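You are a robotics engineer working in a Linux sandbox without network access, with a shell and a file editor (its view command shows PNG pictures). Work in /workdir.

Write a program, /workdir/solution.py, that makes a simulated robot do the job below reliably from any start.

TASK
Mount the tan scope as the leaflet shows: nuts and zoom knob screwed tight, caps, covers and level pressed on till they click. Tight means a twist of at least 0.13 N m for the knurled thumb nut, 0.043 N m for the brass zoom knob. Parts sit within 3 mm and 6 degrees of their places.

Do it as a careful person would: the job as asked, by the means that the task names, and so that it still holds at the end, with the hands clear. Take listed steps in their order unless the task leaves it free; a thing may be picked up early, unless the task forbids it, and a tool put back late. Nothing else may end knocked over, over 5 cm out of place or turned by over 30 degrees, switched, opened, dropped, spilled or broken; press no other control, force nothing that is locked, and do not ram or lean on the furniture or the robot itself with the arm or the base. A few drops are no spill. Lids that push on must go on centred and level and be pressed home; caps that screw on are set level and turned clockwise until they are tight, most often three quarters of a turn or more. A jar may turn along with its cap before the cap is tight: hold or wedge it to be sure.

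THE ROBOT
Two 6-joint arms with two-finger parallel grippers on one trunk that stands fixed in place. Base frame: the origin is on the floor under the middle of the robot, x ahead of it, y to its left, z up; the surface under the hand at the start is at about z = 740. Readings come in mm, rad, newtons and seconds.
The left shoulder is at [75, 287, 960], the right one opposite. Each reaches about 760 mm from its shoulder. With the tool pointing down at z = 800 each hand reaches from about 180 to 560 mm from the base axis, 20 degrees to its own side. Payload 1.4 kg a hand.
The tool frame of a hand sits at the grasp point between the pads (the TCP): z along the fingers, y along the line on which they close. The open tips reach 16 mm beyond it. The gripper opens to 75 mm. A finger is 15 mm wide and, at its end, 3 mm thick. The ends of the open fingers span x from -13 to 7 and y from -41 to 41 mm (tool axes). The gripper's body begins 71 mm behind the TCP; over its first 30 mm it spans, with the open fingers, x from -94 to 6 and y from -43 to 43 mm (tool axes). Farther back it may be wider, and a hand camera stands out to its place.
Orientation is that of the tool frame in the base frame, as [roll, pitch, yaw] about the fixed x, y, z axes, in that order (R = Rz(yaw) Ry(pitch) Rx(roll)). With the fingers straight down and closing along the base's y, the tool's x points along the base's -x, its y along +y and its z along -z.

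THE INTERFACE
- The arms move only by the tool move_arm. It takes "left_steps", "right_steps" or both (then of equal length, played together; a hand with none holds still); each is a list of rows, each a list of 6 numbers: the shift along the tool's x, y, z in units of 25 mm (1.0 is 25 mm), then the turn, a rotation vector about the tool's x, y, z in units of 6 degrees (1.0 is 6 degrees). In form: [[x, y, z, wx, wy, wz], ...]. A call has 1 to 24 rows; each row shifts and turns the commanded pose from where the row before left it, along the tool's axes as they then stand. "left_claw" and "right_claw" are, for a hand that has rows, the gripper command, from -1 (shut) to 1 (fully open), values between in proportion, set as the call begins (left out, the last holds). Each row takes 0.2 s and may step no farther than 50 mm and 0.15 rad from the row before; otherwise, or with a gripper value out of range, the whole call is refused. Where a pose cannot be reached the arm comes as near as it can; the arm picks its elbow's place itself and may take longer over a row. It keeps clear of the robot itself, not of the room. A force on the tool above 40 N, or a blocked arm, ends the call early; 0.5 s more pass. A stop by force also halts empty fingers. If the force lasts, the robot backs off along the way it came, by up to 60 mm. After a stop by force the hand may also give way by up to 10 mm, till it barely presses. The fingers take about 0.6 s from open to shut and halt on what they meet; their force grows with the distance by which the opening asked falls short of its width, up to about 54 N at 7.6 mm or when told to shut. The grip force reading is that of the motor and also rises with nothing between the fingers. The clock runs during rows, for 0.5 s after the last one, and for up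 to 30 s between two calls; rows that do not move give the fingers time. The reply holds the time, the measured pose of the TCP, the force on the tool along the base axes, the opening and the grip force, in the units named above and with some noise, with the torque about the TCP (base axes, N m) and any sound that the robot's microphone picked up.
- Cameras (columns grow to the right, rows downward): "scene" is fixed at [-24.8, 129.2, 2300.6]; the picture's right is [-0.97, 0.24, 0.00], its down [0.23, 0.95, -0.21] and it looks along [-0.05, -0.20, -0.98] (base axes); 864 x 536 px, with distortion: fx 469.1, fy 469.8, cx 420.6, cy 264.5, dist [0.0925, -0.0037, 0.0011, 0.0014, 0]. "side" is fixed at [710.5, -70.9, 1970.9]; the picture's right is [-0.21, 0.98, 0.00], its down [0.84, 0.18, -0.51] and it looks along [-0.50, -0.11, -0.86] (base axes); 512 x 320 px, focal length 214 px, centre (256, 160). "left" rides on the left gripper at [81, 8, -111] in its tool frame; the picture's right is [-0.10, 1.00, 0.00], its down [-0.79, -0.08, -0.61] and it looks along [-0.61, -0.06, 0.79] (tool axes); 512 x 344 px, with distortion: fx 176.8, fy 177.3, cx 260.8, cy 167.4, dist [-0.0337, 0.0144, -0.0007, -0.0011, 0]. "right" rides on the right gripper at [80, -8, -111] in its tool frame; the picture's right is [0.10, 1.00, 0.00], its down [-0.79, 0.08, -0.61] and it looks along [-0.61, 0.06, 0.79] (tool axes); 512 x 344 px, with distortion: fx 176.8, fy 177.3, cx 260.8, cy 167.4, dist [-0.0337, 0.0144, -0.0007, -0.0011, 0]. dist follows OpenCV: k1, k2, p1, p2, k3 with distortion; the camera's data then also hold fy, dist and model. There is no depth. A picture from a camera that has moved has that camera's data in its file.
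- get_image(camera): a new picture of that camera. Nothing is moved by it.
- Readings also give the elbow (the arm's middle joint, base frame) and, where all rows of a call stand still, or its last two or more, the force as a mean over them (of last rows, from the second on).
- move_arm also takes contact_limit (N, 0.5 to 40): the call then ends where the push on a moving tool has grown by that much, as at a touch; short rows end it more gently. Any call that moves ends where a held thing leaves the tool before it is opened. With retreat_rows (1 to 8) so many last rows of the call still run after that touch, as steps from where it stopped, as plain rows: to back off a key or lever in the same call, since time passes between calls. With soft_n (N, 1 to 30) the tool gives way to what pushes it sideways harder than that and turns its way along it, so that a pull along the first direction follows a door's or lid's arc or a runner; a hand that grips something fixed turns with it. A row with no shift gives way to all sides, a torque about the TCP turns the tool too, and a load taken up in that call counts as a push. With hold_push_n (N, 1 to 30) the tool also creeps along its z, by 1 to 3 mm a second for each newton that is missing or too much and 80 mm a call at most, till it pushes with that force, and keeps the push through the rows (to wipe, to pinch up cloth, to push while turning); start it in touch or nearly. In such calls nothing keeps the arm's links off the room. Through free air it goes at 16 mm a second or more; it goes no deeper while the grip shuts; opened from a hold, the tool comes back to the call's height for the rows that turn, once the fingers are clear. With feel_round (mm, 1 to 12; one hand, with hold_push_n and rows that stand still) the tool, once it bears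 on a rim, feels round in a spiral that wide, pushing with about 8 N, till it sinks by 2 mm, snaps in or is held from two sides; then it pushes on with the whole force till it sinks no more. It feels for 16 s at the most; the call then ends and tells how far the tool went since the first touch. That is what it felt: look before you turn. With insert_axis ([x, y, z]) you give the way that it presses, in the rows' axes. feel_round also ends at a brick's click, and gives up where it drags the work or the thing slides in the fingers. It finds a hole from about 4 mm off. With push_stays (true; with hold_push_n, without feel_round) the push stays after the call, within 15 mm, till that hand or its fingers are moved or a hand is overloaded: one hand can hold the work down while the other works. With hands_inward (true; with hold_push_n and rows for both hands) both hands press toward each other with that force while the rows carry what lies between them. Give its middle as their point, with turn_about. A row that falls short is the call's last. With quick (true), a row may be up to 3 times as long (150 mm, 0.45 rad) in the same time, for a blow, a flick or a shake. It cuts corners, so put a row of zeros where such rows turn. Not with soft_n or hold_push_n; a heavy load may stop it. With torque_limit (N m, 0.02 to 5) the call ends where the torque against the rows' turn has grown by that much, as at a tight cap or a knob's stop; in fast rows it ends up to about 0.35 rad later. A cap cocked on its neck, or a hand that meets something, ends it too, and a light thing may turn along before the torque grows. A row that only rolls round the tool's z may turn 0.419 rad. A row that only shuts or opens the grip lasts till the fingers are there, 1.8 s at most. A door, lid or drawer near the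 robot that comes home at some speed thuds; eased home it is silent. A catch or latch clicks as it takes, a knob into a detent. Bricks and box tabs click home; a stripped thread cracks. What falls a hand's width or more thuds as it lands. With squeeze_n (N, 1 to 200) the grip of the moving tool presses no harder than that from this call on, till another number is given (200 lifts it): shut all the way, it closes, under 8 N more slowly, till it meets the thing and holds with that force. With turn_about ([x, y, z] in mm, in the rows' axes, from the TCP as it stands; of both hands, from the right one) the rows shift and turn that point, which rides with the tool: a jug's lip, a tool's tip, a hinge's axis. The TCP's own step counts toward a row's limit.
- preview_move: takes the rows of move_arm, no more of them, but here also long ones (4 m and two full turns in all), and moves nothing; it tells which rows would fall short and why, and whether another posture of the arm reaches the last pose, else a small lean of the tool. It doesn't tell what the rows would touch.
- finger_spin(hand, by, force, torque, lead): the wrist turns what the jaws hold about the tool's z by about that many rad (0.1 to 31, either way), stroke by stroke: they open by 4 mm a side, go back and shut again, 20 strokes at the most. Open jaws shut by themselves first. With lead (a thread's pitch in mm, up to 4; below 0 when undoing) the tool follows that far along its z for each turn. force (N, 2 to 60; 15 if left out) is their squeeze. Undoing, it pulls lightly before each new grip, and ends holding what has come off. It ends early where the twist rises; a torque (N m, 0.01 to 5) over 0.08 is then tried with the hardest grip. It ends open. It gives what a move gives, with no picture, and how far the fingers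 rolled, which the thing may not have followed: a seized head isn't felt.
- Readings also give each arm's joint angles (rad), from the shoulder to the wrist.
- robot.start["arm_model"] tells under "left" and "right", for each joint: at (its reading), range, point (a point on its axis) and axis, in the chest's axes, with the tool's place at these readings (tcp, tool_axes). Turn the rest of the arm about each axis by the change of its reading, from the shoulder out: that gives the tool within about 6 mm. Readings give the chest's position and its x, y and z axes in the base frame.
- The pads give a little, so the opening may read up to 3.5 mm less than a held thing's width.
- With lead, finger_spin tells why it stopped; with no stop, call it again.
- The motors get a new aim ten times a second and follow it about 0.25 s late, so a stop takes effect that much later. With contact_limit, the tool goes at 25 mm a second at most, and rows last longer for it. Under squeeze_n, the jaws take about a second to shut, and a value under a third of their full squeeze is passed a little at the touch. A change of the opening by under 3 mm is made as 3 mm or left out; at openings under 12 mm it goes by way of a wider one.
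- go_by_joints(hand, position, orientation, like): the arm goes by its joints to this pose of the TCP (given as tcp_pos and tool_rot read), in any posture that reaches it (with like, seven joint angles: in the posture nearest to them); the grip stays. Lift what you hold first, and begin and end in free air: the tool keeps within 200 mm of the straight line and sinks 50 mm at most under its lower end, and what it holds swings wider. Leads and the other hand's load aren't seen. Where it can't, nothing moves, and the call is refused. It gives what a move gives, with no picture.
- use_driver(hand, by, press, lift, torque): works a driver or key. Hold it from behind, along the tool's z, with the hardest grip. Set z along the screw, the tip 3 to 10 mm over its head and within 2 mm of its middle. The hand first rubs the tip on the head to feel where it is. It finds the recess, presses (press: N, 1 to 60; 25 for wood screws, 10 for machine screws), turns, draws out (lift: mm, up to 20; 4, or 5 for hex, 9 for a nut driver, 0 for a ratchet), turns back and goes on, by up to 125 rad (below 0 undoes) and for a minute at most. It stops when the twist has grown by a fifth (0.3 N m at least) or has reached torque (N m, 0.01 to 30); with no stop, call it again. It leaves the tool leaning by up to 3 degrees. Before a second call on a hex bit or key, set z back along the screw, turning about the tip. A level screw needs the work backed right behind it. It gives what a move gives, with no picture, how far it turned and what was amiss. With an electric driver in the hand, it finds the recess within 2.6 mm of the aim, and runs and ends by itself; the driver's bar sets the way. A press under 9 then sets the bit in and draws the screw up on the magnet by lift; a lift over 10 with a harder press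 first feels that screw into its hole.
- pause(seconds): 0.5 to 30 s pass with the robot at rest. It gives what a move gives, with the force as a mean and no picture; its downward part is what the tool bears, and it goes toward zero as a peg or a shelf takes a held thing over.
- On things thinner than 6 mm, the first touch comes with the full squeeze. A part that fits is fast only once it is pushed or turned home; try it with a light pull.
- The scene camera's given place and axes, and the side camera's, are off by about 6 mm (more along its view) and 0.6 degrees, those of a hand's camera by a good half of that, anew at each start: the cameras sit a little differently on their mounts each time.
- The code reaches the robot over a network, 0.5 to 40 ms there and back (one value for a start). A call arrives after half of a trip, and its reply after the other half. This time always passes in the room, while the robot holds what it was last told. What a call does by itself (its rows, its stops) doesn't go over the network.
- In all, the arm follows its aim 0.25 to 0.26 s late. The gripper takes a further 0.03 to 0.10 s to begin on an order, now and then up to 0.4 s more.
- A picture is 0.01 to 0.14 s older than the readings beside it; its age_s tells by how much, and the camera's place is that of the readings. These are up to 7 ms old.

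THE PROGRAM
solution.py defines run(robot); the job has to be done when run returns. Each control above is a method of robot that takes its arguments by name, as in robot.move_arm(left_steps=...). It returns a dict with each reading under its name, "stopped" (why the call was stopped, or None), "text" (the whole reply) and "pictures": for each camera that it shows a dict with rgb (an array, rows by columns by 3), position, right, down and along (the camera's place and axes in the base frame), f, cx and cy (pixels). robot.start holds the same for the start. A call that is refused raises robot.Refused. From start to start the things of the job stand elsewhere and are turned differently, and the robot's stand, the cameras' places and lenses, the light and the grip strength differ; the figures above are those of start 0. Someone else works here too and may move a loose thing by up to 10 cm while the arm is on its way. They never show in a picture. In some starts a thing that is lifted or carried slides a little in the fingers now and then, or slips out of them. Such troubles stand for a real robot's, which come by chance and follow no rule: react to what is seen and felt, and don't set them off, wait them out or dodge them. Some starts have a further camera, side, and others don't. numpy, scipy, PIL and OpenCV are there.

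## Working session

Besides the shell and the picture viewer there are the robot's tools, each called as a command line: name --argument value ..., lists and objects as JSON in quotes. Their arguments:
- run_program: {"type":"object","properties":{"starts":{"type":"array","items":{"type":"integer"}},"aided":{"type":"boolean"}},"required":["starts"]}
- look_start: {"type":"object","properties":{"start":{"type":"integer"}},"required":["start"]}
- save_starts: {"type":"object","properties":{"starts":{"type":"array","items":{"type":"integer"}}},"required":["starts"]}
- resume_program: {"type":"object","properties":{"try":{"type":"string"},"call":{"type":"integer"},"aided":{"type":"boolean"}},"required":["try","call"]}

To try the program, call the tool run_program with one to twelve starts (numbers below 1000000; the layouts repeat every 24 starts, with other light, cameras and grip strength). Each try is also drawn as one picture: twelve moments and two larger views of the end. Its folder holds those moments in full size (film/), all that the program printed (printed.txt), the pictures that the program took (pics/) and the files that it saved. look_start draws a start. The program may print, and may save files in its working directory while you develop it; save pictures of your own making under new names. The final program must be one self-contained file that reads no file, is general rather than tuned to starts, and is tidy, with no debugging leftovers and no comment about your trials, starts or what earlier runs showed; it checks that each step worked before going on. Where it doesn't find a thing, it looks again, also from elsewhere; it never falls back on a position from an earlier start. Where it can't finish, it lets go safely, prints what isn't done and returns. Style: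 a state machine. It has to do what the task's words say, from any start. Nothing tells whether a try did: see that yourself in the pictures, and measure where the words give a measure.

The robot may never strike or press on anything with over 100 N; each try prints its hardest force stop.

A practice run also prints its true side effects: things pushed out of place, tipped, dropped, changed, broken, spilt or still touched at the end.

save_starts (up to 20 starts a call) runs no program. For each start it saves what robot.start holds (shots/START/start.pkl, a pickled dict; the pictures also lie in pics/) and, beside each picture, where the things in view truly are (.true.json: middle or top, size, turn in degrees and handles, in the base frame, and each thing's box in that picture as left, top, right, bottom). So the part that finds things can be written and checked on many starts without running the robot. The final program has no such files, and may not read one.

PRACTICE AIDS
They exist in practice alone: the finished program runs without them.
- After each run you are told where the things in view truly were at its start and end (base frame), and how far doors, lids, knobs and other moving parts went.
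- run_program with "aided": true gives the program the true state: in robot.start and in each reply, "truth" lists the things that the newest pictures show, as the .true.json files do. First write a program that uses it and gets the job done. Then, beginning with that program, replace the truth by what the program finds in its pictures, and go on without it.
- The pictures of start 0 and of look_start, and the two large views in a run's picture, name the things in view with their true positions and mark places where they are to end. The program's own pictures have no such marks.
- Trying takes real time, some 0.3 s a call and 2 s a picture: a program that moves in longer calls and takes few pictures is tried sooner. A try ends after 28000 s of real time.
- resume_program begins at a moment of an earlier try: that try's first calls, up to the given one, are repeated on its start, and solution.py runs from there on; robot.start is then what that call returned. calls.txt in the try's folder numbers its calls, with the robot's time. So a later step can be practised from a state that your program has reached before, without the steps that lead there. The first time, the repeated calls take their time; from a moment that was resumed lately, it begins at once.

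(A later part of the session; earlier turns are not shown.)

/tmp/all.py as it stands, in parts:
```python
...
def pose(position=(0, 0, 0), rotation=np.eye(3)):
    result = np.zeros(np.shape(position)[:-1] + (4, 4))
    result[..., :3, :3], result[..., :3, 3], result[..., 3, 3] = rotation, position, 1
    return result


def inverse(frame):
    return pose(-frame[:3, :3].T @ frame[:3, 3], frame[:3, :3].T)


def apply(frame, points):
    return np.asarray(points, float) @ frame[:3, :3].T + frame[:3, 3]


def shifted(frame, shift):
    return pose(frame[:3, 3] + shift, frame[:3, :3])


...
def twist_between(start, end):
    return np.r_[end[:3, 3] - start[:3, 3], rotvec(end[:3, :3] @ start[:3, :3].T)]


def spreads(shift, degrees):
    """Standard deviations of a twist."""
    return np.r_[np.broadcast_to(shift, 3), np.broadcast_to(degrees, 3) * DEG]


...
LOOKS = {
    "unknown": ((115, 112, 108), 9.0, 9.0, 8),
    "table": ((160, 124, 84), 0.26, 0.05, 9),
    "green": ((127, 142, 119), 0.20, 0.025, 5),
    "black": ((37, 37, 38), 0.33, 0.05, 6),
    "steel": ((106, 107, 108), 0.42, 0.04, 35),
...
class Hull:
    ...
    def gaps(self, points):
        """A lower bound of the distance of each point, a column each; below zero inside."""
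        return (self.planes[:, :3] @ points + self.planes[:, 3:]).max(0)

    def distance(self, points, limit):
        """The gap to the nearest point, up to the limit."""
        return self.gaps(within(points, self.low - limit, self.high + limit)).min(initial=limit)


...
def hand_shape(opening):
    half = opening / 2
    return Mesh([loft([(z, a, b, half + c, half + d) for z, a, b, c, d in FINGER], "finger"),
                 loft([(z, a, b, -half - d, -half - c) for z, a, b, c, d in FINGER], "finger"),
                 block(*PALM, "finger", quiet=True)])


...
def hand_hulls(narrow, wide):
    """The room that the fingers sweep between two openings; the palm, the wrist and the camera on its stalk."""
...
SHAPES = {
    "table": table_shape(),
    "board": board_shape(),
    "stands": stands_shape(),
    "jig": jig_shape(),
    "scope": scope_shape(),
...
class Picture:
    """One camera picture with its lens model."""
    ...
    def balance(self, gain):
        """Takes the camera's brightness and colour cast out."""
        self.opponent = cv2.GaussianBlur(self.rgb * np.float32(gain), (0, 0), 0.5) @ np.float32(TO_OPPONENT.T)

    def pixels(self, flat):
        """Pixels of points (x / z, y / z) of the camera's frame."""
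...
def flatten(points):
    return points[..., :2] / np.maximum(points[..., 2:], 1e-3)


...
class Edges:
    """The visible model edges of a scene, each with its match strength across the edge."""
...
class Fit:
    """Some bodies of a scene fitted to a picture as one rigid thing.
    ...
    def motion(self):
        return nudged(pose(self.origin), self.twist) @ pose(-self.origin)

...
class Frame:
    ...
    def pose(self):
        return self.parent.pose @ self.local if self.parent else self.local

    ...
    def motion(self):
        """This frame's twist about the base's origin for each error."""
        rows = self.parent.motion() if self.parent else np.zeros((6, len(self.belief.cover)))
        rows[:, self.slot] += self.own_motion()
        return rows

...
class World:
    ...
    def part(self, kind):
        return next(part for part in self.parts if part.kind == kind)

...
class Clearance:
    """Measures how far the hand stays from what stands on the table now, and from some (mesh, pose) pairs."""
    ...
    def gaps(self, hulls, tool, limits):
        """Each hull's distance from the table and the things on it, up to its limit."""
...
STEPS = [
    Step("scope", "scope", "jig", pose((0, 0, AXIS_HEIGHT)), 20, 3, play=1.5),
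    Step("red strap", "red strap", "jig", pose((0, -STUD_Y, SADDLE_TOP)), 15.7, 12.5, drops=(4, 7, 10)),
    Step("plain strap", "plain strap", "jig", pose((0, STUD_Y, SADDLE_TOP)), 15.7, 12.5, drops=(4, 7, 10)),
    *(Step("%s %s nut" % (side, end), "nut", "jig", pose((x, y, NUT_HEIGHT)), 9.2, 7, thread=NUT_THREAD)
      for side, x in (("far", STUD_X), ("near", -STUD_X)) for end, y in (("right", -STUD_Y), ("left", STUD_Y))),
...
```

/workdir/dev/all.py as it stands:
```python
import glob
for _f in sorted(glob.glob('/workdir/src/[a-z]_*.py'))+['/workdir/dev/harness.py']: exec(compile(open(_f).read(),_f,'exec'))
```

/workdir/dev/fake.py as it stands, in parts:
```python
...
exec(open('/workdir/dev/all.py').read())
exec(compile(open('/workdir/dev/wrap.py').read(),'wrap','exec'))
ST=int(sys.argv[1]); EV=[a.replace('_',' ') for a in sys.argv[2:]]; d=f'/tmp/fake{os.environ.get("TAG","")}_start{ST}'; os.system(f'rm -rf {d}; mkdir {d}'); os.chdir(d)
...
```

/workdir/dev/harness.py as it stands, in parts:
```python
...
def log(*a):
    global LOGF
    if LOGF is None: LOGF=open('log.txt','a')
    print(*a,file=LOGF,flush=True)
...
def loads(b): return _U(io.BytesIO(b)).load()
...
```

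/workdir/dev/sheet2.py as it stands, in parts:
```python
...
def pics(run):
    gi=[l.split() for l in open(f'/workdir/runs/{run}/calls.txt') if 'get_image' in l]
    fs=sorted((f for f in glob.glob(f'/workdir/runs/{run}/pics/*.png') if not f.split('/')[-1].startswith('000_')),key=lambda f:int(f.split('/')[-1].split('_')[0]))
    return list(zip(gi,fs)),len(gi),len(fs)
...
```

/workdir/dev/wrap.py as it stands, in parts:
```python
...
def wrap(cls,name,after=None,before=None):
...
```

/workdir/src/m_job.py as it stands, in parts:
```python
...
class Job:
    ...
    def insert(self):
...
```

View /tmp/sheet.png

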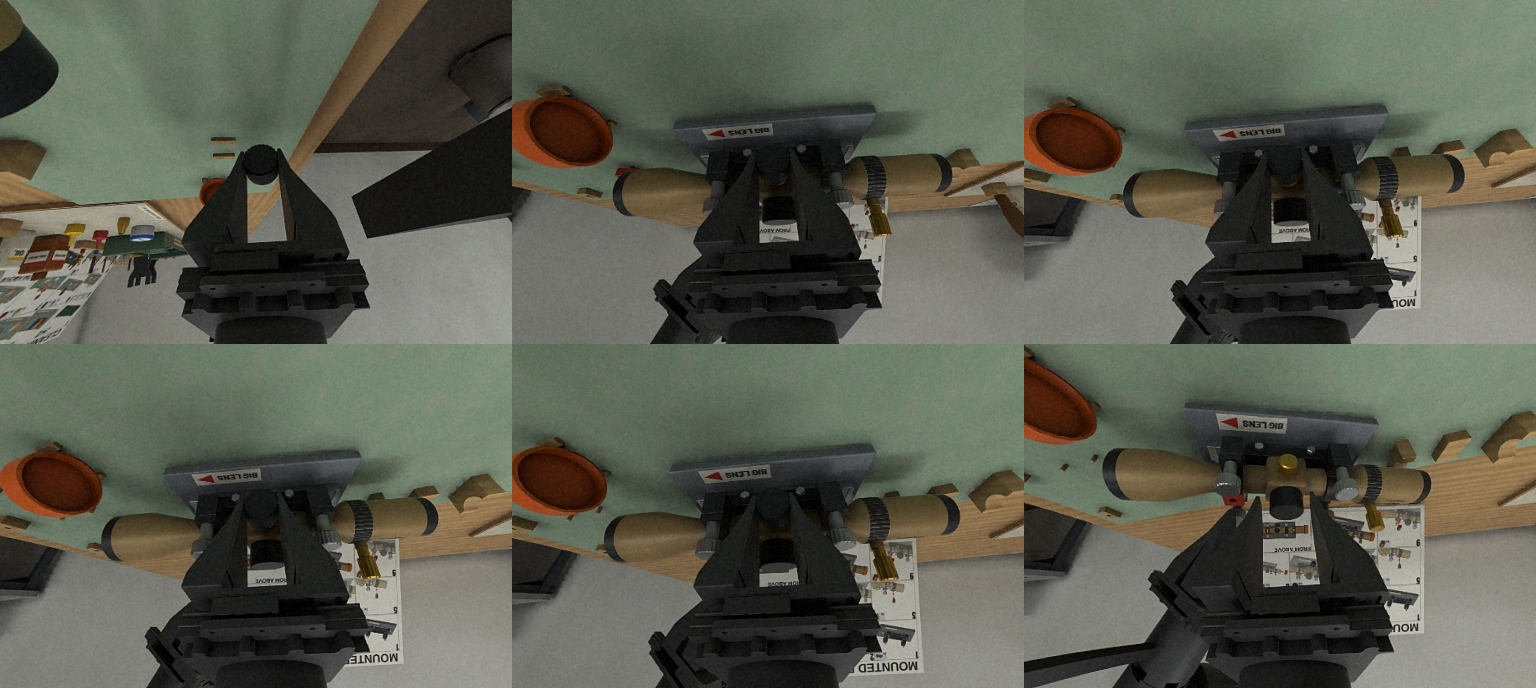

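```bash
cd /workdir; awk 'NR>1{d=$2-p} {p=$2} $1>=988 && $1<=1225 {if($4=="get_image") printf "\n[%s] ", $1; else printf "%.1f ", d}' runs/032_start118/calls.txt; echo; grep -h -A62 "STATE assist small cap" runs/030_start106/log.txt | grep -v "stops so far\|look\|held" | cut -c1-130 | head -40; for s in 100 101 103 104 105 106 107 108 110 111; do grep -A3 "STATE assist small cap" runs/030_start$s/log.txt | grep brace_pose | cut -c1-120; grep -c "ENTER small cap" runs/030_start$s/log.txt; done
```

```text
[988] 5.0 
[990] 4.5 
[992] 1.4 
[994] 1.2 0.7 1.0 1.1 1.1 1.2 0.9 0.7 
[1003] 1.1 0.7 0.7 0.8 0.7 0.7 0.8 0.7 0.7 0.8 1.7 1.4 1.2 1.1 1.2 1.1 1.1 1.2 2.3 2.3 2.4 1.1 0.7 0.8 0.7 0.7 0.9 0.7 0.7 0.8 0.7 0.8 0.7 
[1037] 1.4 
[1039] 1.2 0.7 
[1042] 1.1 0.7 0.8 0.7 0.7 0.8 0.7 0.8 0.7 0.7 0.7 1.8 1.3 1.4 1.3 1.2 1.3 1.3 2.2 2.1 2.1 1.4 0.7 0.8 0.7 0.7 0.8 0.7 0.7 0.8 0.7 0.8 
[1075] 1.4 0.7 0.7 
[1079] 1.0 
[1081] 1.1 0.8 0.9 0.7 0.8 0.7 0.7 0.8 0.7 2.0 1.3 1.3 1.4 1.3 1.4 1.3 2.1 2.2 2.1 1.4 0.8 0.7 0.7 0.8 0.7 0.7 0.8 0.7 0.8 0.7 
[1112] 1.0 0.8 
[1115] 1.1 0.7 0.8 0.7 0.7 0.8 0.8 0.8 0.7 0.7 0.7 0.8 0.7 0.7 2.0 1.3 1.4 1.3 1.3 1.4 1.3 2.3 2.2 2.1 1.3 0.8 0.7 0.7 0.8 0.7 0.7 0.8 0.7 0.7 
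[1150] 1.2 0.7 0.7 
[1154] 1.1 
[1156] 1.1 0.8 0.7 0.7 0.8 0.7 0.7 0.8 0.7 0.8 0.7 0.7 0.8 0.7 0.7 0.8 1.9 1.3 1.5 1.3 1.4 1.3 1.3 2.4 2.3 2.3 1.4 0.7 0.8 0.7 0.7 0.8 0.7 0.7 0.8 0.7 
[1193] 1.2 
[1195] 1.0 0.8 0.7 0.8 0.7 0.7 0.8 0.7 1.5 1.8 
[1206] 2.6 1.3 1.3 1.5 1.3 1.4 1.3 0.7 4.1 3.9 2.2 2.7 2.7 1.4 0.7 1.6 0.9 1.3 
[1225] 
STATE assist small cap call 916 t 1371 cpu 206
  brace_pose right (array([ 29., -59., 109.]), array([ 0.  ,  0.5 , -0.87]), array([-1.,  0.,  0.])) 0.1s
   settle 0.9 in 2 trim [-0.3 -0.1 0.1|-0.0 -0.2 -0.0]
   settle 0.4 in 2 trim [-0.2 -0.0 0.5|-0.3 0.1 0.1]
  braced [-1.3 -0.2 -1.2|-0.1 0.4 0.1] F [ 1.8 -4.1 21.3]
STATE insert small cap call 927 t 1382 cpu 207
   settle 1.0 in 2 trim [2.0 0.4 1.8|0.2 -0.3 0.2]
   settle 0.3 in 3 trim [0.8 1.4 -0.1|0.1 0.2 0.1]
   settle 0.8 in 2 trim [0.2 1.1 -0.0|-0.3 0.1 -0.1]
   settle 0.9 in 4 trim [0.7 0.8 1.1|-0.0 -0.0 0.1]
   settle 0.6 in 3 trim [-0.0 0.4 -0.2|0.2 0.1 0.3]
   cmd 946 h 14.7 f 0 off [-0.2  0.2 15. ] rot [0.3 0.2 0.2] F [ 1. -0. -0.] 
   cmd 947 h 12.3 f 0 off [-0.6  0.3 13.1] rot [ 0.3 -0.   0.2] F [ 0. -1. -0.] 
   cmd 948 h 9.9 f 0 off [-0.5  0.5 11.4] rot [ 0.3 -0.   0.3] F [-1.  2.  1.] 
   cmd 949 h 7.5 f 0 off [-1.1  0.1  8.9] rot [0.4 0.2 0.3] F [0. 3. 1.] 
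   cmd 950 h 5.1 f 0 off [-0.9  0.3  7.2] rot [0.4 0.3 0.2] F [-1.  2.  2.] 
   cmd 951 h 2.6 f 0 off [-0.6 -0.2  5.1] rot [0.3 0.3 0.2] F [-1.  4.  2.] 
   cmd 952 h 0.2 f 0 off [-0.9  0.2  2.5] rot [0.3 0.3 0.1] F [-1.  3.  2.] 
   cmd 953 h -2.2 f 0 off [-1.   0.   0.7] rot [0.3 0.3 0.2] F [-1.  3.  2.] 
   cmd 954 h -4.6 f 0 off [-1.   0.   0.1] rot [0.3 0.7 0.2] F [0. 4. 4.] 
   cmd 955 h -7.0 f 0 off [-2.1  0.4 -0.2] rot [0.5 1.2 0.1] F [1. 3. 5.] 
   cmd 956 h -1.2 f 7 off [-0.7  1.4 -2.7] rot [ 0.5 -0.4 -0. ] F [-1. -5.  3.] 
   ! 957 left  ['heard: snap']
   cmd 957 h -2.0 f 10 off [-0.1  1.5 -3.7] rot [ 0.9 -0.4 -0.7] F [-1. -3.  7.] 
  ENTER small cap True aim [-0. -0.] h -3.7
STATE release small cap call 957 t 1404 cpu 208
   fingers 958 41.0 -> 41.0 0.1
  released small cap 
STATE choose big cover call 962 t 1413 cpu 209
  plan big cover [ -75. -165.   30.] right Seat cost 4.2 (0.0 1.5 2.7) w 58 take z,x [ 0.15  0.17 -0.97] [ 0.05 -0.98 -0.17] leave
STATE approach big cover call 962 t 1413 cpu 209
    judge big cover [ -75. -165.   30.] tilt 90 q0.88 s0.78 m2902*
    judge big cover [ -73. -141.    9.] tilt 180 q0.94 s0.23 m1326
    judge big cover [ -75. -145.   13.] tilt 170 q0.94 s0.32 m1476*
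    judge big cover [ -75. -164.   29.] tilt 90 q0.92 s0.78 m2957*
    judge big cover [ -75. -164.   29.] tilt 90 q0.90 s0.79 m2722*
    judge big cover [ -75. -164.   29.] tilt 90 q0.92 s0.78 m2975*
    judge big cover [ -75. -164.   29.] tilt 89 q0.90 s0.78 m2703*
    judge big cover [ -73. -141.    9.] tilt 180 q0.94 s0.24 m1333
    judge big cover [ -75. -146.   13.] tilt 170 q0.94 s0.32 m1481*
  brace_pose left (array([ 29.,  59., 109.]), array([ 0.  , -0.5 , -0.87]), array([-1.,  0.,  0.])) 0.1s
1
  brace_pose left (array([ 29.,  62., 107.]), array([ 0.  , -0.71, -0.71]), array([-1.,  0.,  0.])) 0.1s
1
  brace_pose right (array([ 25.,  52., 111.]), array([ 0.26,  0.  , -0.97]), array([-0.97,  0.  , -0.26])) 0.1s
1
  brace_pose right (array([ 29., -59., 109.]), array([ 0.  ,  0.5 , -0.87]), array([-1.,  0.,  0.])) 0.1s
1
  brace_pose right (array([ 32., -60., 111.]), array([-0.2 ,  0.51, -0.84]), array([-0.66,  0.56,  0.5 ])) 0.1s
  brace_pose right (array([ 33., -58., 110.]), array([-0.25,  0.43, -0.87]), array([-0.43,  0.75,  0.5 ])) 0.1s
  brace_pose right (array([ 26., -54., 111.]), array([ 0.2 ,  0.17, -0.97]), array([-0.74, -0.62, -0.26])) 0.1s
1
  brace_pose right (array([ 29., -59., 109.]), array([ 0.  ,  0.5 , -0.87]), array([-1.,  0.,  0.])) 0.1s
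1
  brace_pose left (array([ 28.,  60., 110.]), array([ 0.04, -0.55, -0.84]), array([-0.91,  0.33, -0.26])) 0.0s
1
  brace_pose left (array([ 32.,  59., 109.]), array([-0.17, -0.47, -0.87]), array([-0.94,  0.34,  0.  ])) 0.1s
1
  brace_pose right (array([ 30., -64., 108.]), array([-0.09,  0.79, -0.61]), array([-0.81,  0.3 ,  0.5 ])) 0.1s
1
  brace_pose left (array([ 26.,  59., 110.]), array([ 0.22, -0.5 , -0.84]), array([-0.97,  0.  , -0.26])) 0.0s
1
```

```bash
cd /workdir; python3 - <<'EOF'
import sys,json,cv2,numpy as np
sys.path.insert(0,'dev'); from sheet2 import pics
P,_,_=pics('032_start118'); D={int(g[0]):f for g,f in P}
def z(n,cx,cy,r=60):
    im=cv2.imread(D[n]); c=im[max(cy-r,0):cy+r,cx-r:cx+r].astype(float); c=(255*np.clip(c/150,0,1)**0.55).astype(np.uint8)
    c=cv2.resize(c,(400,400),interpolation=cv2.INTER_CUBIC); cv2.putText(c,str(n),(4,20),0,0.7,(0,255,255),2); return c
ks=[k for k in sorted(D) if 975<=k<=1225]; print(ks)
ims=[z(k,260,165) for k in (ks[ks.index(988)-1],988,990,1003,1037,1042,1156,1206)]
top=np.vstack([np.hstack(ims[:4]),np.hstack(ims[4:])])
r=[cv2.resize((255*np.clip(cv2.imread(D[k])/200.,0,1)**0.6).astype(np.uint8),(800,538),interpolation=cv2.INTER_CUBIC) for k in (992,994)]
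cv2.imwrite('/tmp/sheet.png',np.vstack([top,np.hstack(r)]))
EOF
```

```text
[975, 977, 980, 982, 988, 990, 992, 994, 1003, 1037, 1039, 1042, 1075, 1079, 1081, 1112, 1115, 1150, 1154, 1156, 1193, 1195, 1206, 1225]
```

View /tmp/sheet.png

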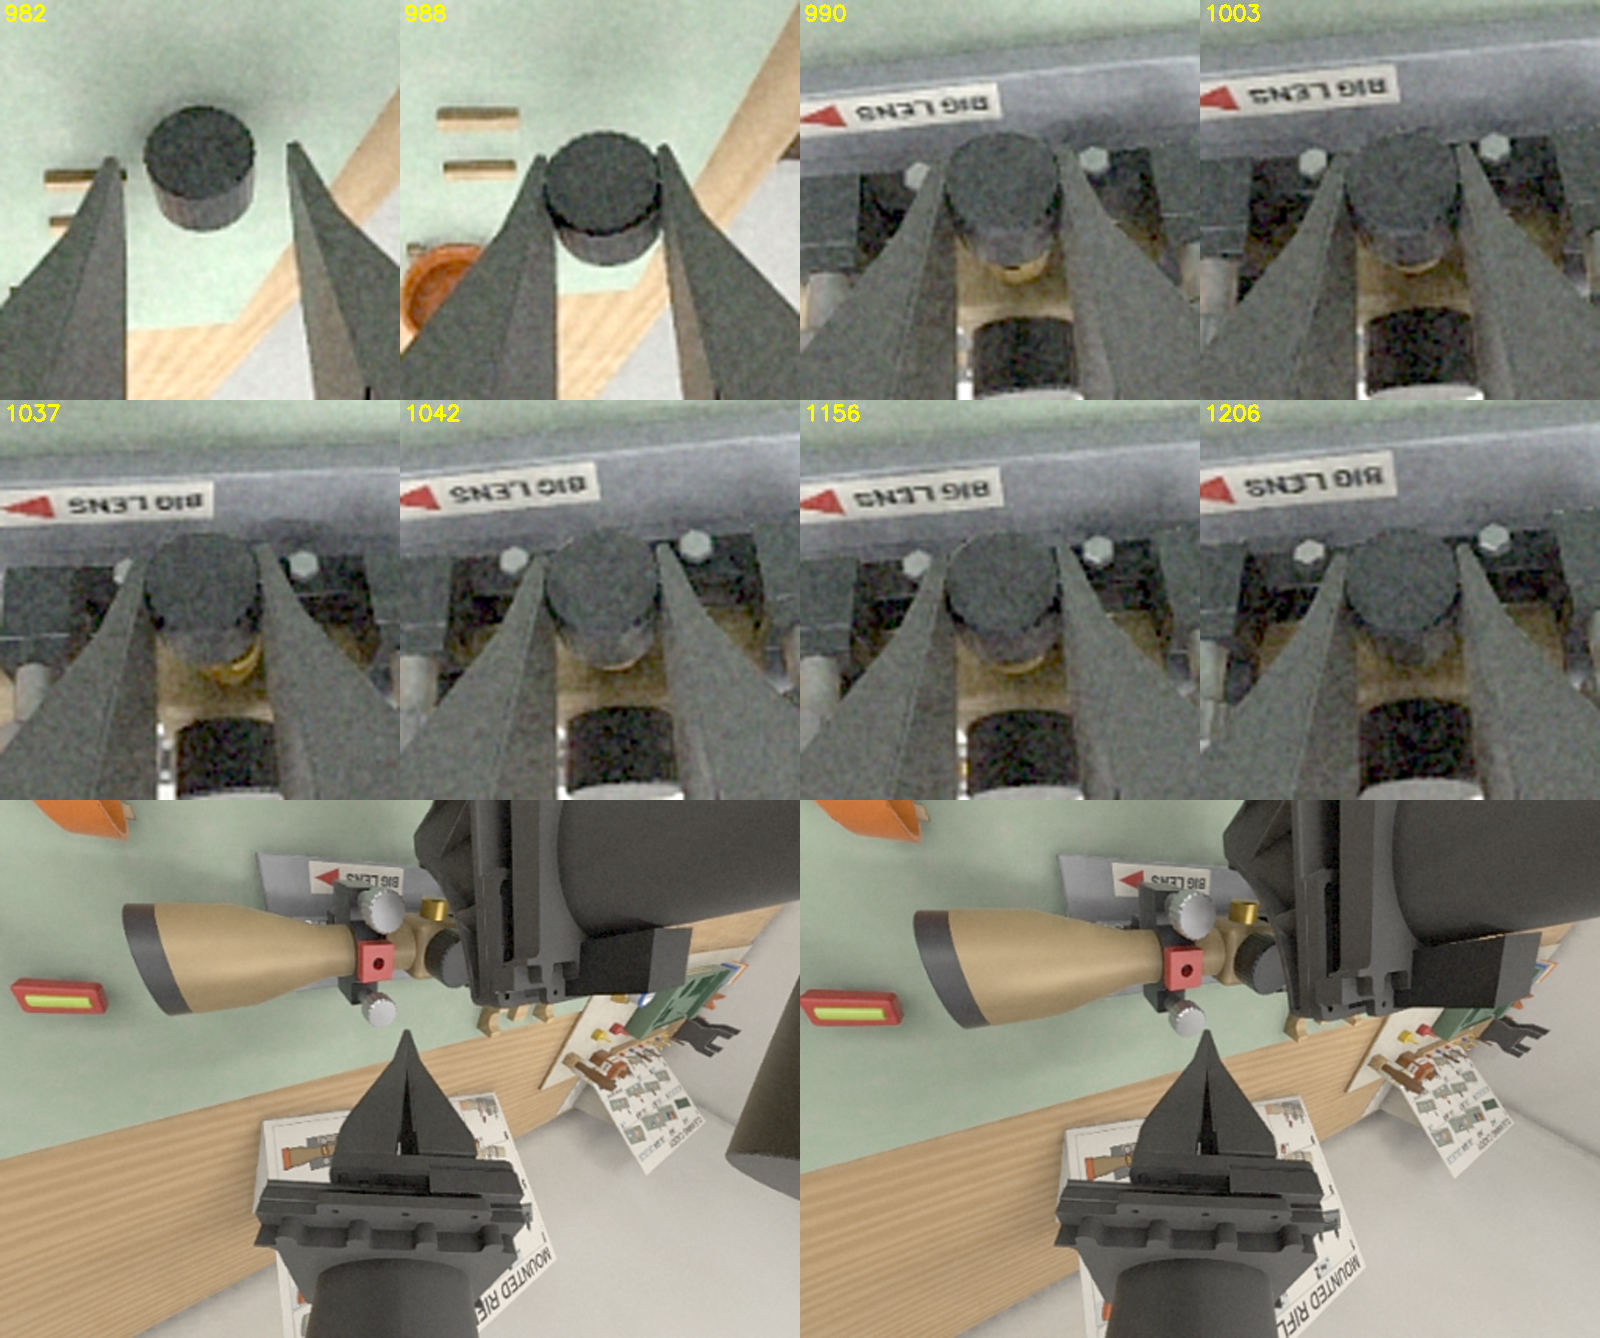

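```bash
cd /workdir; grep -n "^class Fit" -A92 src/d_vision.py; grep -n "^class Picture" -A22 src/d_vision.py; grep -n "def cap\|def scope\|small cap" -A7 src/c_shapes.py | head -70
```

```text
273:class Fit:
274-    """Some bodies of a scene fitted to a picture as one rigid thing.
275-
276-    The twist is about the first body's origin, along the camera's axes. 'share' is the part of
277-    the outline that was found, 'amount' how much outline there was to find.
278-    """
279-
280-    def __init__(self, picture, bodies, members, doubt, accept=None):
281-        self.origin, self.swell = bodies[members[0]][1][:3, 3], bodies[members[0]][0].swell
282-        self.twist, self.share, self.amount = np.zeros(6), 0.0, 0.0
283-        self.information = self.pull = None
284-        edges = self.edges(picture, bodies, members, 3.0, accept)
285-        if edges.weight.sum() < 6:
286-            return
287-        slopes = edges.jacobian(edges.points, self.origin)
288-        blur = math.sqrt(np.percentile(((slopes @ doubt) * slopes).sum(1), 80))
289-        if blur > 1.0:
290-            wide = self.edges(picture, bodies, members, min(round(2.7 * blur + 2), 30), accept)
291-            self.twist = wide.search(self.origin, doubt)
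292-        for spreads in ((2.5, 1.8), (1.5, 1.2, 1.2)):
293-            if self.twist.any():
294-                edges = self.edges(picture, bodies, members, 4.0, accept)
295-            if edges.weight.sum() < 6:
296-                return
297-            self.refine(edges, doubt, spreads)
298-        self.amount = edges.weight.sum()
299-
300-    @property
301-    def good(self):
302-        return self.share > 0.25 and self.amount > 10
303-
304-    def softened(self, bias):
305-        """What the fit tells of the twist, in information form, if it is wrong by a bias of this covariance."""
306-        soften = np.linalg.inv(np.eye(6) + self.information @ bias)
307-        return soften @ self.information, soften @ self.pull
308-
309-    def motion(self):
310-        return nudged(pose(self.origin), self.twist) @ pose(-self.origin)
311-
312-    def edges(self, picture, bodies, members, reach, accept):
313-        motion = self.motion()
314-        moved = [(mesh, motion @ frame if index in members else frame) for index, (mesh, frame) in enumerate(bodies)]
315-        edges = Edges(picture, moved, members, reach)
316-        if accept:
317-            edges.keep(accept(edges))
318-        return edges
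319-
320-    def refine(self, edges, doubt, spreads):
321-        """Robust Gauss-Newton steps; the whole outline may seem a little swollen or shrunk."""
322-        unmoved = apply(inverse(self.motion()), edges.points)
323-        for spread in spreads:
324-            points = apply(self.motion(), unmoved)
325-            expected = edges.shift_of(points)
326-            found, clarity = edges.match(expected, spread)
327-            miss = found - expected
328-            weight = edges.weight * clarity / (1 + (2 * miss / spread) ** 2)
329-            self.share = (edges.weight * clarity * np.exp(-0.5 * (miss / 0.9) ** 2)).sum() / edges.weight.sum()
330-            slopes = np.c_[edges.jacobian(points, self.origin + self.twist[:3]), edges.outward]
331-            information = slopes.T @ (slopes * weight[:, None]) / 0.6 ** 2
332-            pull = slopes.T @ (weight * miss) / 0.6 ** 2
333-            swell = information[:6, 6] / (information[6, 6] + 1 / self.swell ** 2)
334-            self.information = information[:6, :6] - np.outer(swell, information[6, :6])
335-            self.pull = pull[:6] - swell * pull[6] + self.information @ self.twist
336-            self.twist = doubt @ np.linalg.solve(np.eye(6) + self.information @ doubt, self.pull)
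337-
338-
339-DISC = np.array([(x, y) for x in np.linspace(-1, 1, 21) for y in np.linspace(-1, 1, 21) if math.hypot(x, y) < 1])
340-UPSIDE_DOWN = pose(rotation=rot(X, 180))
341-
342-
343-def way_round(picture, others, mesh, frame):
344-    """From -1 to 1: whether the end of a cup that faces the camera looks as its pose says.
345-    The lid is evenly lit and the mouth isn't, though from afar it may seem so. Other bodies may hide it."""
346-    radius, _, top = mesh.vertices.max(0)
347-    eye = inverse(frame)[:3, 3]
348-    level = math.copysign(top, eye[2])
349-    if abs(eye[2]) - top < 0.2 * norm(eye) or norm(eye) > 340 or frame[2, 3] < 40:
350-        return 0.0
351-    flat = flatten(apply(frame, np.c_[DISC * radius, np.full(len(DISC), level)]))
352-    pixels = picture.pixels(flat)
353-    clear = picture.inside(pixels, 4) & (np.abs(flat) < 1.6).all(1)
354-    for angle in range(0, 360, 60):
355-        beside = flat + rot(Z, angle)[:2, 0] * 1.8 / picture.focal[0]
356-        rays = rays_of(beside) @ frame[:3, :3]
357-        depths = (level - eye[2]) / rays[:, 2]
358-        clear &= np.linalg.norm(eye[:2] + rays[:, :2] * depths[:, None], axis=1) < radius
359-        clear &= cast(others, beside)[0] > depths - 1
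360-    if clear.sum() < 50:
361-        return 0.0
362-    shades = tone(picture.sample(picture.opponent, pixels[None, clear]))[0, :, 0]
363-    slopes = np.c_[DISC[clear], np.ones(len(shades))]
364-    unevenness = np.std(shades - slopes @ np.linalg.lstsq(slopes, shades, rcond=None)[0])
365-    return np.sign(level) * np.clip((0.085 - unevenness) / 0.03, -1, np.clip((320 - norm(eye)) / 120, 0, 1))
47:class Picture:
48-    """One camera picture with its lens model."""
49-
50-    def __init__(self, data):
51-        self.rgb = np.asarray(data["rgb"])
52-        self.height, self.width = self.rgb.shape[:2]
53-        self.focal = np.array([data["f"], data.get("fy", data["f"])], float)
54-        self.centre = np.array([data["cx"], data["cy"]], float) - 0.5
55-        self.dist = np.array(data.get("dist", np.zeros(5)), float)
56-        axes = np.array([data["right"], data["down"], data["along"]], float).T
57-        self.given = pose(data["position"], Rotation.from_matrix(axes).as_matrix())
58-        self.balance(np.ones(3))
59-
60-    def balance(self, gain):
61-        """Takes the camera's brightness and colour cast out."""
62-        self.opponent = cv2.GaussianBlur(self.rgb * np.float32(gain), (0, 0), 0.5) @ np.float32(TO_OPPONENT.T)
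63-
64-    def pixels(self, flat):
65-        """Pixels of points (x / z, y / z) of the camera's frame."""
66-        k1, k2, p1, p2, k3 = self.dist
67-        x, y = flat[..., 0], flat[..., 1]
68-        r2 = np.minimum(x * x + y * y, 4.0)
69-        scale = 1 + r2 * (k1 + r2 * (k2 + r2 * k3))
71:def scope_shape():
72-    outline = [((0, -154), "hole"), ((23, -154), "hole"), ((23, -161.8), "black"), ((25.7, -161.8), "black"),
73-               ((25.7, -151.6), "tan"), ((25.7, -120.7), "tan"), ((15, -77.9), "tan"), ((15, 72.1), "tan"),
74-               ((20.9, 80.9), "tan"), ((20.9, 84.3), "black"), ((22.3, 84.3), "black"), ((22.3, 100.4), "black"),
75-               ((20.9, 100.4), "tan"), ((20.9, 151.9), "black"), ((20.9, 162.2), "black"),
76-               ((17.5, 162.2), "hole"), ((17.5, 156), "hole"), ((0, 156), "hole")]
77-    points, materials = zip(*outline)
78-    return Mesh([lathe(points, materials, 28).at(rotation=ALONG_Y),
--
157:    "small cap": cup_shape(14, 19.4, 9.5, "black"),
158-    "big cover": cup_shape(29, 17.4, 26, "orange"),
159-    "small cover": cup_shape(23.6, 17.4, 21, "orange"),
160-    "level": level_shape(),
161-}
162-
163-
```

```bash
cd /workdir; export OMP_NUM_THREADS=1; cat > dev/t42.py <<'EOF'
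exec(open('/workdir/dev/all.py').read())
sys.path.insert(0,'/workdir/dev'); from sheet2 import pics
def load(f):
    j=json.load(open(f[:-4]+'.json')); j['rgb']=cv2.imread(f)[...,::-1].copy(); p=Picture(j)
    g=j['rgb'].reshape(-1,3).astype(float); m=(g[:,1]>1.1*g[:,0])&(g[:,1]>1.1*g[:,2])&(g[:,1]>60)
    if m.sum()>500: p.balance(np.array(LOOKS['green'][0])/np.median(g[m],0))
    return p
def fitloop(p,bodies,members,sp):
    for s in sp:
        f=Fit(p,bodies,members,np.diag(spreads(*s)**2)); M=f.motion()
        bodies=[(m,M@T if i in members else T) for i,(m,T) in enumerate(bodies)]
    return bodies,f
def work(J,upto): return [(SHAPES['jig'],J)]+[(SHAPES[s.kind],J@(STEPS[0].seat if s.host=='scope' else pose())@s.seat) for s in STEPS[:upto]]
def draw(p,bodies,name,box=None,k=4):
    im=cv2.resize((255*np.clip(p.rgb/170.,0,1)**0.6).astype(np.uint8)[...,::-1].copy(),None,fx=k,fy=k,interpolation=cv2.INTER_CUBIC)
    for i in range(len(bodies)):
        e=Edges(p,bodies,[i],3.0)
        for q in p.pixels(flatten(e.points)): cv2.circle(im,tuple(np.rint((q+.5)*k-.5).astype(int)),1,(0,255,255) if i<len(bodies)-1 else (255,0,255),-1)
    return im if box is None else im[box[1]*k:box[3]*k,box[0]*k:box[2]*k]
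if __name__=='__main__':
    P,_,_=pics('032_start118'); D={int(g[0]):f for g,f in P}
    p3=load(D[1003]); J=inverse(p3.given)@pose((430,70,752))
    best=None
    for dx in [(0,0,0),(10,0,0),(-10,0,0),(0,10,0),(0,-10,0)]:
        B,f=fitloop(p3,work(shifted(J,np.array(dx)),9),list(range(10)),[(8,2.5),(4,2),(2,1),(2,1)])
        if not best or f.share>best[1].share: best=B,f
    B,f=best; print('jig',f.share,f.amount); J=B[0][1]
    seat=J@STEPS[0].seat@STEPS[9].seat
    p=load(D[988]); C=seat@pose((0,0,17))
    for d in (0,):
        cb,f=fitloop(p,[(SHAPES['small cap'],C)],[0],[(4,5),(2,4),(2,4),(2,4)]); C=cb[0][1]
        print('cap',f.share,f.amount,C[:3,3])
    ims=[draw(p,cb,'',(200,105,320,225))]
    for n in (990,1003,1037,1042,1081,1115,1156,1195,1206):
        q=load(D[n]); 
        B,f=fitloop(q,work(J,9)+[(SHAPES['small cap'],C)],list(range(10)),[(8,3),(4,2),(2,1),(2,1)]); J=B[0][1]
        seat=J@STEPS[0].seat@STEPS[9].seat; R=inverse(J@STEPS[0].seat)@C
        print(n,'%.2f'%f.share,'cap in scope',R[:3,3],'axis',R[:3,2],'jig',(q.given@J)[:3,3],(q.given@J)[:3,0])
        if n in(1003,1206): ims.append(draw(q,B,'',(200,105,320,225)))
    cv2.imwrite('/tmp/sheet.png',np.hstack(ims))
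EOF
python3 dev/t42.py; sed -n 78,84p src/c_shapes.py; grep -n "def cup_shape" -A8 src/c_shapes.py
```

```text
jig 0.4368540527654094 632.22
cap 0.7591028813819837 29.099999999999998 [  0.66  -1.87 145.87]
990 0.46 cap in scope [-54.47   0.83  -0.74] axis [-1.  0. -0.] jig [429.07  60.85 763.9 ] [1.   0.01 0.02]
1003 0.46 cap in scope [-46.25   0.89  -0.28] axis [-1.   -0.01  0.01] jig [429.74  61.79 763.74] [1.   0.01 0.02]
1037 0.47 cap in scope [-54.09  -5.07  -0.7 ] axis [-1.   -0.08  0.01] jig [436.17  62.91 764.34] [ 1.   -0.07  0.02]
1042 0.48 cap in scope [-45.41   1.22   1.03] axis [-1.    0.01  0.03] jig [438.48  65.48 763.68] [ 1.   -0.06  0.03]
1081 0.49 cap in scope [-45.31   0.35   0.67] axis [-1.    0.01  0.02] jig [443.23  66.92 764.16] [ 0.99 -0.12  0.03]
1115 0.50 cap in scope [-46.13   1.6    2.46] axis [-1.   -0.02  0.03] jig [448.37  68.78 763.78] [ 0.99 -0.16  0.03]
1156 0.48 cap in scope [-46.89   0.11   1.18] axis [-1.   -0.    0.05] jig [451.12  69.62 763.67] [ 0.98 -0.18  0.04]
1195 0.49 cap in scope [-47.67  -0.38   4.71] axis [-1.   -0.01  0.09] jig [452.55  69.12 763.53] [ 0.98 -0.19  0.04]
1206 0.45 cap in scope [-38.82   1.56   2.46] axis [-0.99 -0.    0.11] jig [453.05  69.75 762.91] [ 0.98 -0.19  0.04]
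    return Mesh([lathe(points, materials, 28).at(rotation=ALONG_Y),
                 block(span(0, 18.2), span(0, 19.4), span(0, 17.8), "tan"),
                 rod(11, 17.8, 32.6, "brass"),
                 rod(8.8, 18.2, 30.2, "brass").at(rotation=rot(Y, -90)),
                 rod(5.6, 21, BOSS_TOP, "tan", 16).at((0, BOSS_Y, 0)),
                 spot(2.2, 0, BOSS_Y, BOSS_TOP)])

112:def cup_shape(radius, height, bore, material):
113-    top, inside = height / 2, "hole" if material == "black" else material
114-    profile = [(0, top - 2.5), (bore, top - 2.5), (bore, -top), (radius, -top), (radius, top), (0, top)]
115-    return Mesh([lathe(profile, [inside] * 2 + [material] * 3, 28)], ROUND, cup=True)
116-
117-
118-# Sections of one finger: z, x from and to, y from and to, counted from the pad.
119-FINGER = [(-58, -92, 6, 2, 24), (-42, -55, 6, 1.6, 20), (-11.3, -28.4, 6, 0.7, 7.3), (14.7, -5.6, 6, -0.1, 2.6)]
120-PALM = (-94, 7), (-65, 65), (-200, -55)
```

View /tmp/sheet.png

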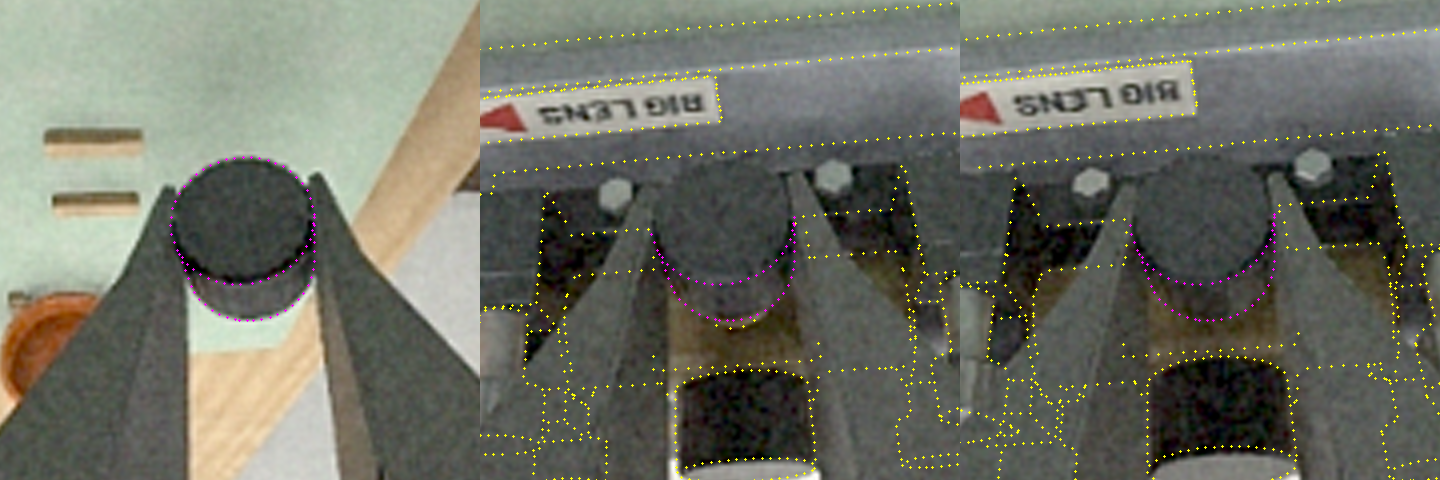

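```bash
cd /workdir; export OMP_NUM_THREADS=1; cat > dev/t43.py <<'EOF'
__name__='x'; exec(open('/workdir/dev/t42.py').read())
def gap_along(local,kind='small cap',step=STEPS[9],upto=9,spin=None):
    "how far short of home the hand stops, for a part pose in the tool and tool orientation in the scope"
    pts=np.vstack([apply(T,m.cloud) for m,T in work(inverse(STEPS[0].seat),upto)])
    out=[]
    for h in (-3,-2,-1,0,1,2,3):
        tool=spin@pose((0,0,h))@inverse(local); q=apply(inverse(tool),pts).T
        out.append(min(hl.distance(q,10) for hl in hand_hulls(28,28)))
    return np.array(out)
P,_,_=pics('032_start118'); D={int(g[0]):f for g,f in P}
p3=load(D[1003]); J=inverse(p3.given)@pose((430,62,763))
B,f=fitloop(p3,work(J,9),list(range(10)),[(8,2.5),(4,2),(2,1),(2,1)]); J=B[0][1]; seat=J@STEPS[0].seat@STEPS[9].seat
cb,f=fitloop(load(D[988]),[(SHAPES['small cap'],seat@pose((0,0,17)))],[0],[(4,5),(2,4),(2,4),(2,4)]); C=cb[0][1]
mount=pose((81,8,-111),np.array([[-0.10,1,0],[-0.79,-0.08,-0.61],[-0.61,-0.06,0.79]]).T); mount[:3,:3]=Rotation.from_matrix(mount[:3,:3]).as_matrix()
q=load(D[982]); 
for o in (41,):
    H=[(hand_shape(o),inverse(mount))]
    for s in [(3,.3),(3,.3),(1,.2)]:
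        f=Fit(q,H,[0],np.diag(spreads(*s)**2),fingertips_only); H=[(H[0][0],f.motion()@H[0][1])]
    print('hand',f.share,twist_between(inverse(mount),H[0][1]))
local=inverse(H[0][1])@C; print('cap in tool',local[:3,3],local[:3,2])
S=inverse(J@STEPS[0].seat)@C; S[:3,3]=(-28.7,0,0); print(gap_along(local,spin=S))
exec(open('/workdir/dev/wrap.py').read().replace("__name__","'x'")) if 0 else None
EOF
python3 dev/t43.py; cat > dev/t44.py <<'EOF'
exec(open('/workdir/dev/all.py').read()); exec(open('/workdir/dev/wrap.py').read())
import re
for s in (100,101,103,104,105,106,107,108,110,111):
    run='030_start%d'%s
    for name in ('small cap','large cap','level','big cover','small cover'):
        n=int(re.findall(r'STATE insert %s call (\d+)'%name,open(f'runs/{run}/log.txt').read())[-1])
        j=loads(open(f'runs/{run}/ck_{n:04d}_insert.pkl','rb').read()); d=j.descent; w=j.world
        c=Clearance(w,[j.part]); W=j.move.grip.width
        g=[min(c.gaps(hand_hulls(W,W),d.tool(h),[10]*9)) for h in (-2,0,2)]
        print(s,name,'in tool',j.part.local[:3,3].round(1),j.part.local[:3,2].round(2),'planned',inverse(j.move.grip.local)[:3,3].round(1),'gaps',np.round(g,1)) if name=='small cap' or g[1]<2 else 0
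EOF
python3 dev/t44.py; grep -n "^class Hull" -A28 src/b_mesh.py; sed -n 118,150p src/c_shapes.py
```

```text
hand 0.9566164847070869 [ 0.22  3.42 -5.26  0.   -0.   -0.  ]
cap in tool [-6.81 -0.23 11.85] [ 0.9  -0.01 -0.44]
[1.56 2.52 3.49 4.05 4.88 4.9  4.92]
203:class Hull:
204-    """A convex piece for clearance checks."""
205-
206-    def __init__(self, points):
207-        hull = ConvexHull(points)
208-        self.corners = hull.points[hull.vertices]
209-        self.planes = np.unique(hull.equations.round(5), axis=0)
210-        self.low, self.high = self.corners.min(0), self.corners.max(0)
211-
212-    def gaps(self, points):
213-        """A lower bound of the distance of each point, a column each; below zero inside."""
214-        return (self.planes[:, :3] @ points + self.planes[:, 3:]).max(0)
215-
216-    def distance(self, points, limit):
217-        """The gap to the nearest point, up to the limit."""
218-        return self.gaps(within(points, self.low - limit, self.high + limit)).min(initial=limit)
219-
220-
221-def within(points, low, high):
222-    """Those of the points, a column each, that lie in a box."""
223-    return points.compress(((points > low[:, None]) & (points < high[:, None])).all(0), 1)
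224-
225-
226-def box_corners(xs, ys, zs):
227-    return np.array(list(itertools.product(xs, ys, zs)), float)
228-
229-
# Sections of one finger: z, x from and to, y from and to, counted from the pad.
FINGER = [(-58, -92, 6, 2, 24), (-42, -55, 6, 1.6, 20), (-11.3, -28.4, 6, 0.7, 7.3), (14.7, -5.6, 6, -0.1, 2.6)]
PALM = (-94, 7), (-65, 65), (-200, -55)


@functools.lru_cache(maxsize=8)
def hand_shape(opening):
    half = opening / 2
    return Mesh([loft([(z, a, b, half + c, half + d) for z, a, b, c, d in FINGER], "finger"),
                 loft([(z, a, b, -half - d, -half - c) for z, a, b, c, d in FINGER], "finger"),
                 block(*PALM, "finger", quiet=True)])


# How many times more room than a fingertip each of the hand's hulls should have.
HULL_MARGINS = np.array([1.5, 1.5, 1.5, 1.5, 1, 1, 2.5, 2.5, 2.5, 2.5])


@functools.lru_cache(maxsize=None)
def hand_hulls(narrow, wide):
    """The room that the fingers sweep between two openings; the palm, the wrist and the camera on its stalk."""
    rings = [box_corners((a, b), (narrow / 2 + c, wide / 2 + d), [z]) for z, a, b, c, d in FINGER]
    fingers = [Hull(np.vstack(pair) * (1, side, 1)) for pair in zip(rings, rings[1:]) for side in (1, -1)]
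    camera = [(x, y, z) for x, z in ((70, -118), (93, -100), (110, -123), (87, -142)) for y in (-26, 26)]
    return fingers + [Hull(box_corners(PALM[0], PALM[1], (-100, -55))),
                      Hull(box_corners((-100, 12), (-56, 56), (-215, -100))),
                      Hull(camera), Hull(box_corners((0, 85), (-22, 22), (-150, -108)))]


SHAPES = {
    "table": table_shape(),
    "board": board_shape(),
    "stands": stands_shape(),
    "jig": jig_shape(),Traceback (most recent call last):
  File "/workdir/dev/t44.py", line 9, in <module>
    g=[min(c.gaps(hand_hulls(W,W),d.tool(h),[10]*9)) for h in (-2,0,2)]
           ~~~~~~^^^^^^^^^^^^^^^^^^^^^^^^^^^^^^^^^^
  File "/workdir/src/h_world.py", line 195, in gaps
    return np.minimum(floors, [hull.distance(near, limit) for hull, limit in zip(hulls, limits)])
           ~~~~~~~~~~^^^^^^^^^^^^^^^^^^^^^^^^^^^^^^^^^^^^^^^^^^^^^^^^^^^^^^^^^^^^^^^^^^^^^^^^^^^^
ValueError: operands could not be broadcast together with shapes (10,) (9,) 
```

```bash
cd /workdir; export OMP_NUM_THREADS=1; sed -i 's/\[10\]\*9/[10]*10/' dev/t44.py; python3 dev/t44.py; for s in 100 101 103 104 105 106 107 108 110 111; do awk '/STATE insert small cap/{f=1} f&&/cmd/{a[n++]=$0} f&&/ENTER small cap True/{print a[n-3]; print a[n-2]; print a[n-1]; exit}' runs/030_start$s/log.txt | awk '{printf "%s | ", substr($0,12)}' | sed 's/rot \[[^]]*\]//g; s/  */ /g' | cut -c1-200; echo; done
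```

```text
100 small cap in tool [-4.1 -0.  11.3] [ 0.76  0.   -0.65] planned [-2.9  0.  12.6] gaps [4.7 5.  5.1]
101 small cap in tool [-2.9  0.1 12.3] [ 0.75 -0.   -0.66] planned [-2.9  0.  12.6] gaps [4.5 5.  5. ]
103 small cap in tool [ 1.5 -0.1  9.8] [-0.86 -0.   -0.5 ] planned [ 1.2  0.  12.2] gaps [1.8 3.2 4.7]
104 small cap in tool [-6.9  0.  12.8] [ 0.9  -0.   -0.44] planned [-6.   0.  13.3] gaps [3.4 4.5 5. ]
105 small cap in tool [4.9 0.1 9.6] [-0.94  0.   -0.35] planned [ 4.2  0.  10.9] gaps [1.  2.9 4.2]
106 small cap in tool [ 4.2  0.  10.1] [-0.93 -0.01 -0.36] planned [ 1.3  0.  11.9] gaps [4.3 5.  5. ]
107 small cap in tool [-4.7  0.  11.1] [ 0.76 -0.   -0.65] planned [-2.9  0.  12.6] gaps [5.1 5.  5.1]
108 small cap in tool [-3.6  0.  11.2] [ 0.76  0.   -0.65] planned [-2.9  0.  12.6] gaps [4.4 5.  5.1]
108 level in tool [ 3.9  0.  25.9] [-0.35  0.   -0.94] planned [ 4.1  0.  26.1] gaps [0.4 1.5 3.3]
110 small cap in tool [ 0.9 -0.  10.3] [-0.94 -0.   -0.34] planned [ 1.3  0.  11.9] gaps [1.7 3.2 4.9]
111 small cap in tool [-6.3  0.  10.3] [ 0.76 -0.   -0.64] planned [-2.9  0.  12.6] gaps [5.1 5.1 5.1]
 h -1.4 f 7 off [-0.1 -0.1 -1.8] F [1. 1. 6.] | h -2.0 f 10 off [ 0.6 0.9 -2.3] F [-1. 3. 6.] | h -2.0 f 13 off [ 1.1 0.4 -3.5] F [0. 1. 9.] | 

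 h -7.0 f 0 off [-0.8 -0.9 -0.4] F [ 4. -2. 8.] | h -1.4 f 7 off [ 0.6 -2.4 -2.2] F [-1. 2. 3.] | h -2.0 f 10 off [ 1.3 -1.9 -3.3] F [0. 4. 7.] | 

h -4.5 f 0 off [-1. 0.3 0.5] F [ 2. -6. 4.] | h -0.5 f 7 off [-0.3 -0.7 0.4] F [-1. -0. 5.] | h -0.6 f 10 off [-0.1 -0.1 -1.6] F [-1. 7. 10.] | 

h -2.0 f 10 off [ 0.7 0.7 -3.2] F [-3. 2. 9.] | h -2.0 f 13 off [ 1.3 1. -4.1] F [-5. 2. 10.] | h -2.0 f 16 off [ 1.4 0.6 -5.7] F [-5. 3. 14.] | 

 h -4.7 f 0 off [-1.3 -0.4 -0.2] F [7. 6. 9.] | h -7.0 f 0 off [-1.4 -0.8 -1.2] F [ 8. 10. 12.] | h -2.0 f 7 off [-0.5 0.9 -3.1] F [-2. 2. 5.] | 

h -7.0 f 0 off [-2.1 0.4 -0.2] F [1. 3. 5.] | h -1.2 f 7 off [-0.7 1.4 -2.7] F [-1. -5. 3.] | h -2.0 f 10 off [-0.1 1.5 -3.7] F [-1. -3. 7.] | 

 h -4.6 f 0 off [-1. -1.1 0.1] F [ 8. -2. 8.] | h -7.0 f 0 off [-1.4 -1.4 -0.3] F [11. -2. 10.] | h -1.3 f 7 off [ 0.7 -1.7 -2.9] F [ 1. -0. 5.] | 

 h -1.3 f 7 off [ 0.2 -1.9 -2. ] F [-0. -0. 6.] | h -2.0 f 10 off [ 0.4 -2.3 -2.9] F [-0. 0. 9.] | h -2.0 f 13 off [ 1.3 -2.1 -3.9] F [-2. -3. 13.] | 

h -0.2 f 7 off [ 0.4 1.5 -2.8] F [-2. 5. 6.] | h -2.0 f 10 off [ 0.6 1.2 -2.9] F [-2. 3. 8.] | h -2.0 f 13 off [ 0.6 1.5 -3.8] F [-2. -2. 10.] | 

 h -4.6 f 0 off [-0.9 -1.2 0.7] F [ 3. -1. 7.] | h -0.3 f 7 off [ 0.8 -0.4 -0.7] F [-5. -1. 4.] | h -1.7 f 10 off [ 1.4 0. -2.4] F [-0. -2. 12.] | 
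```

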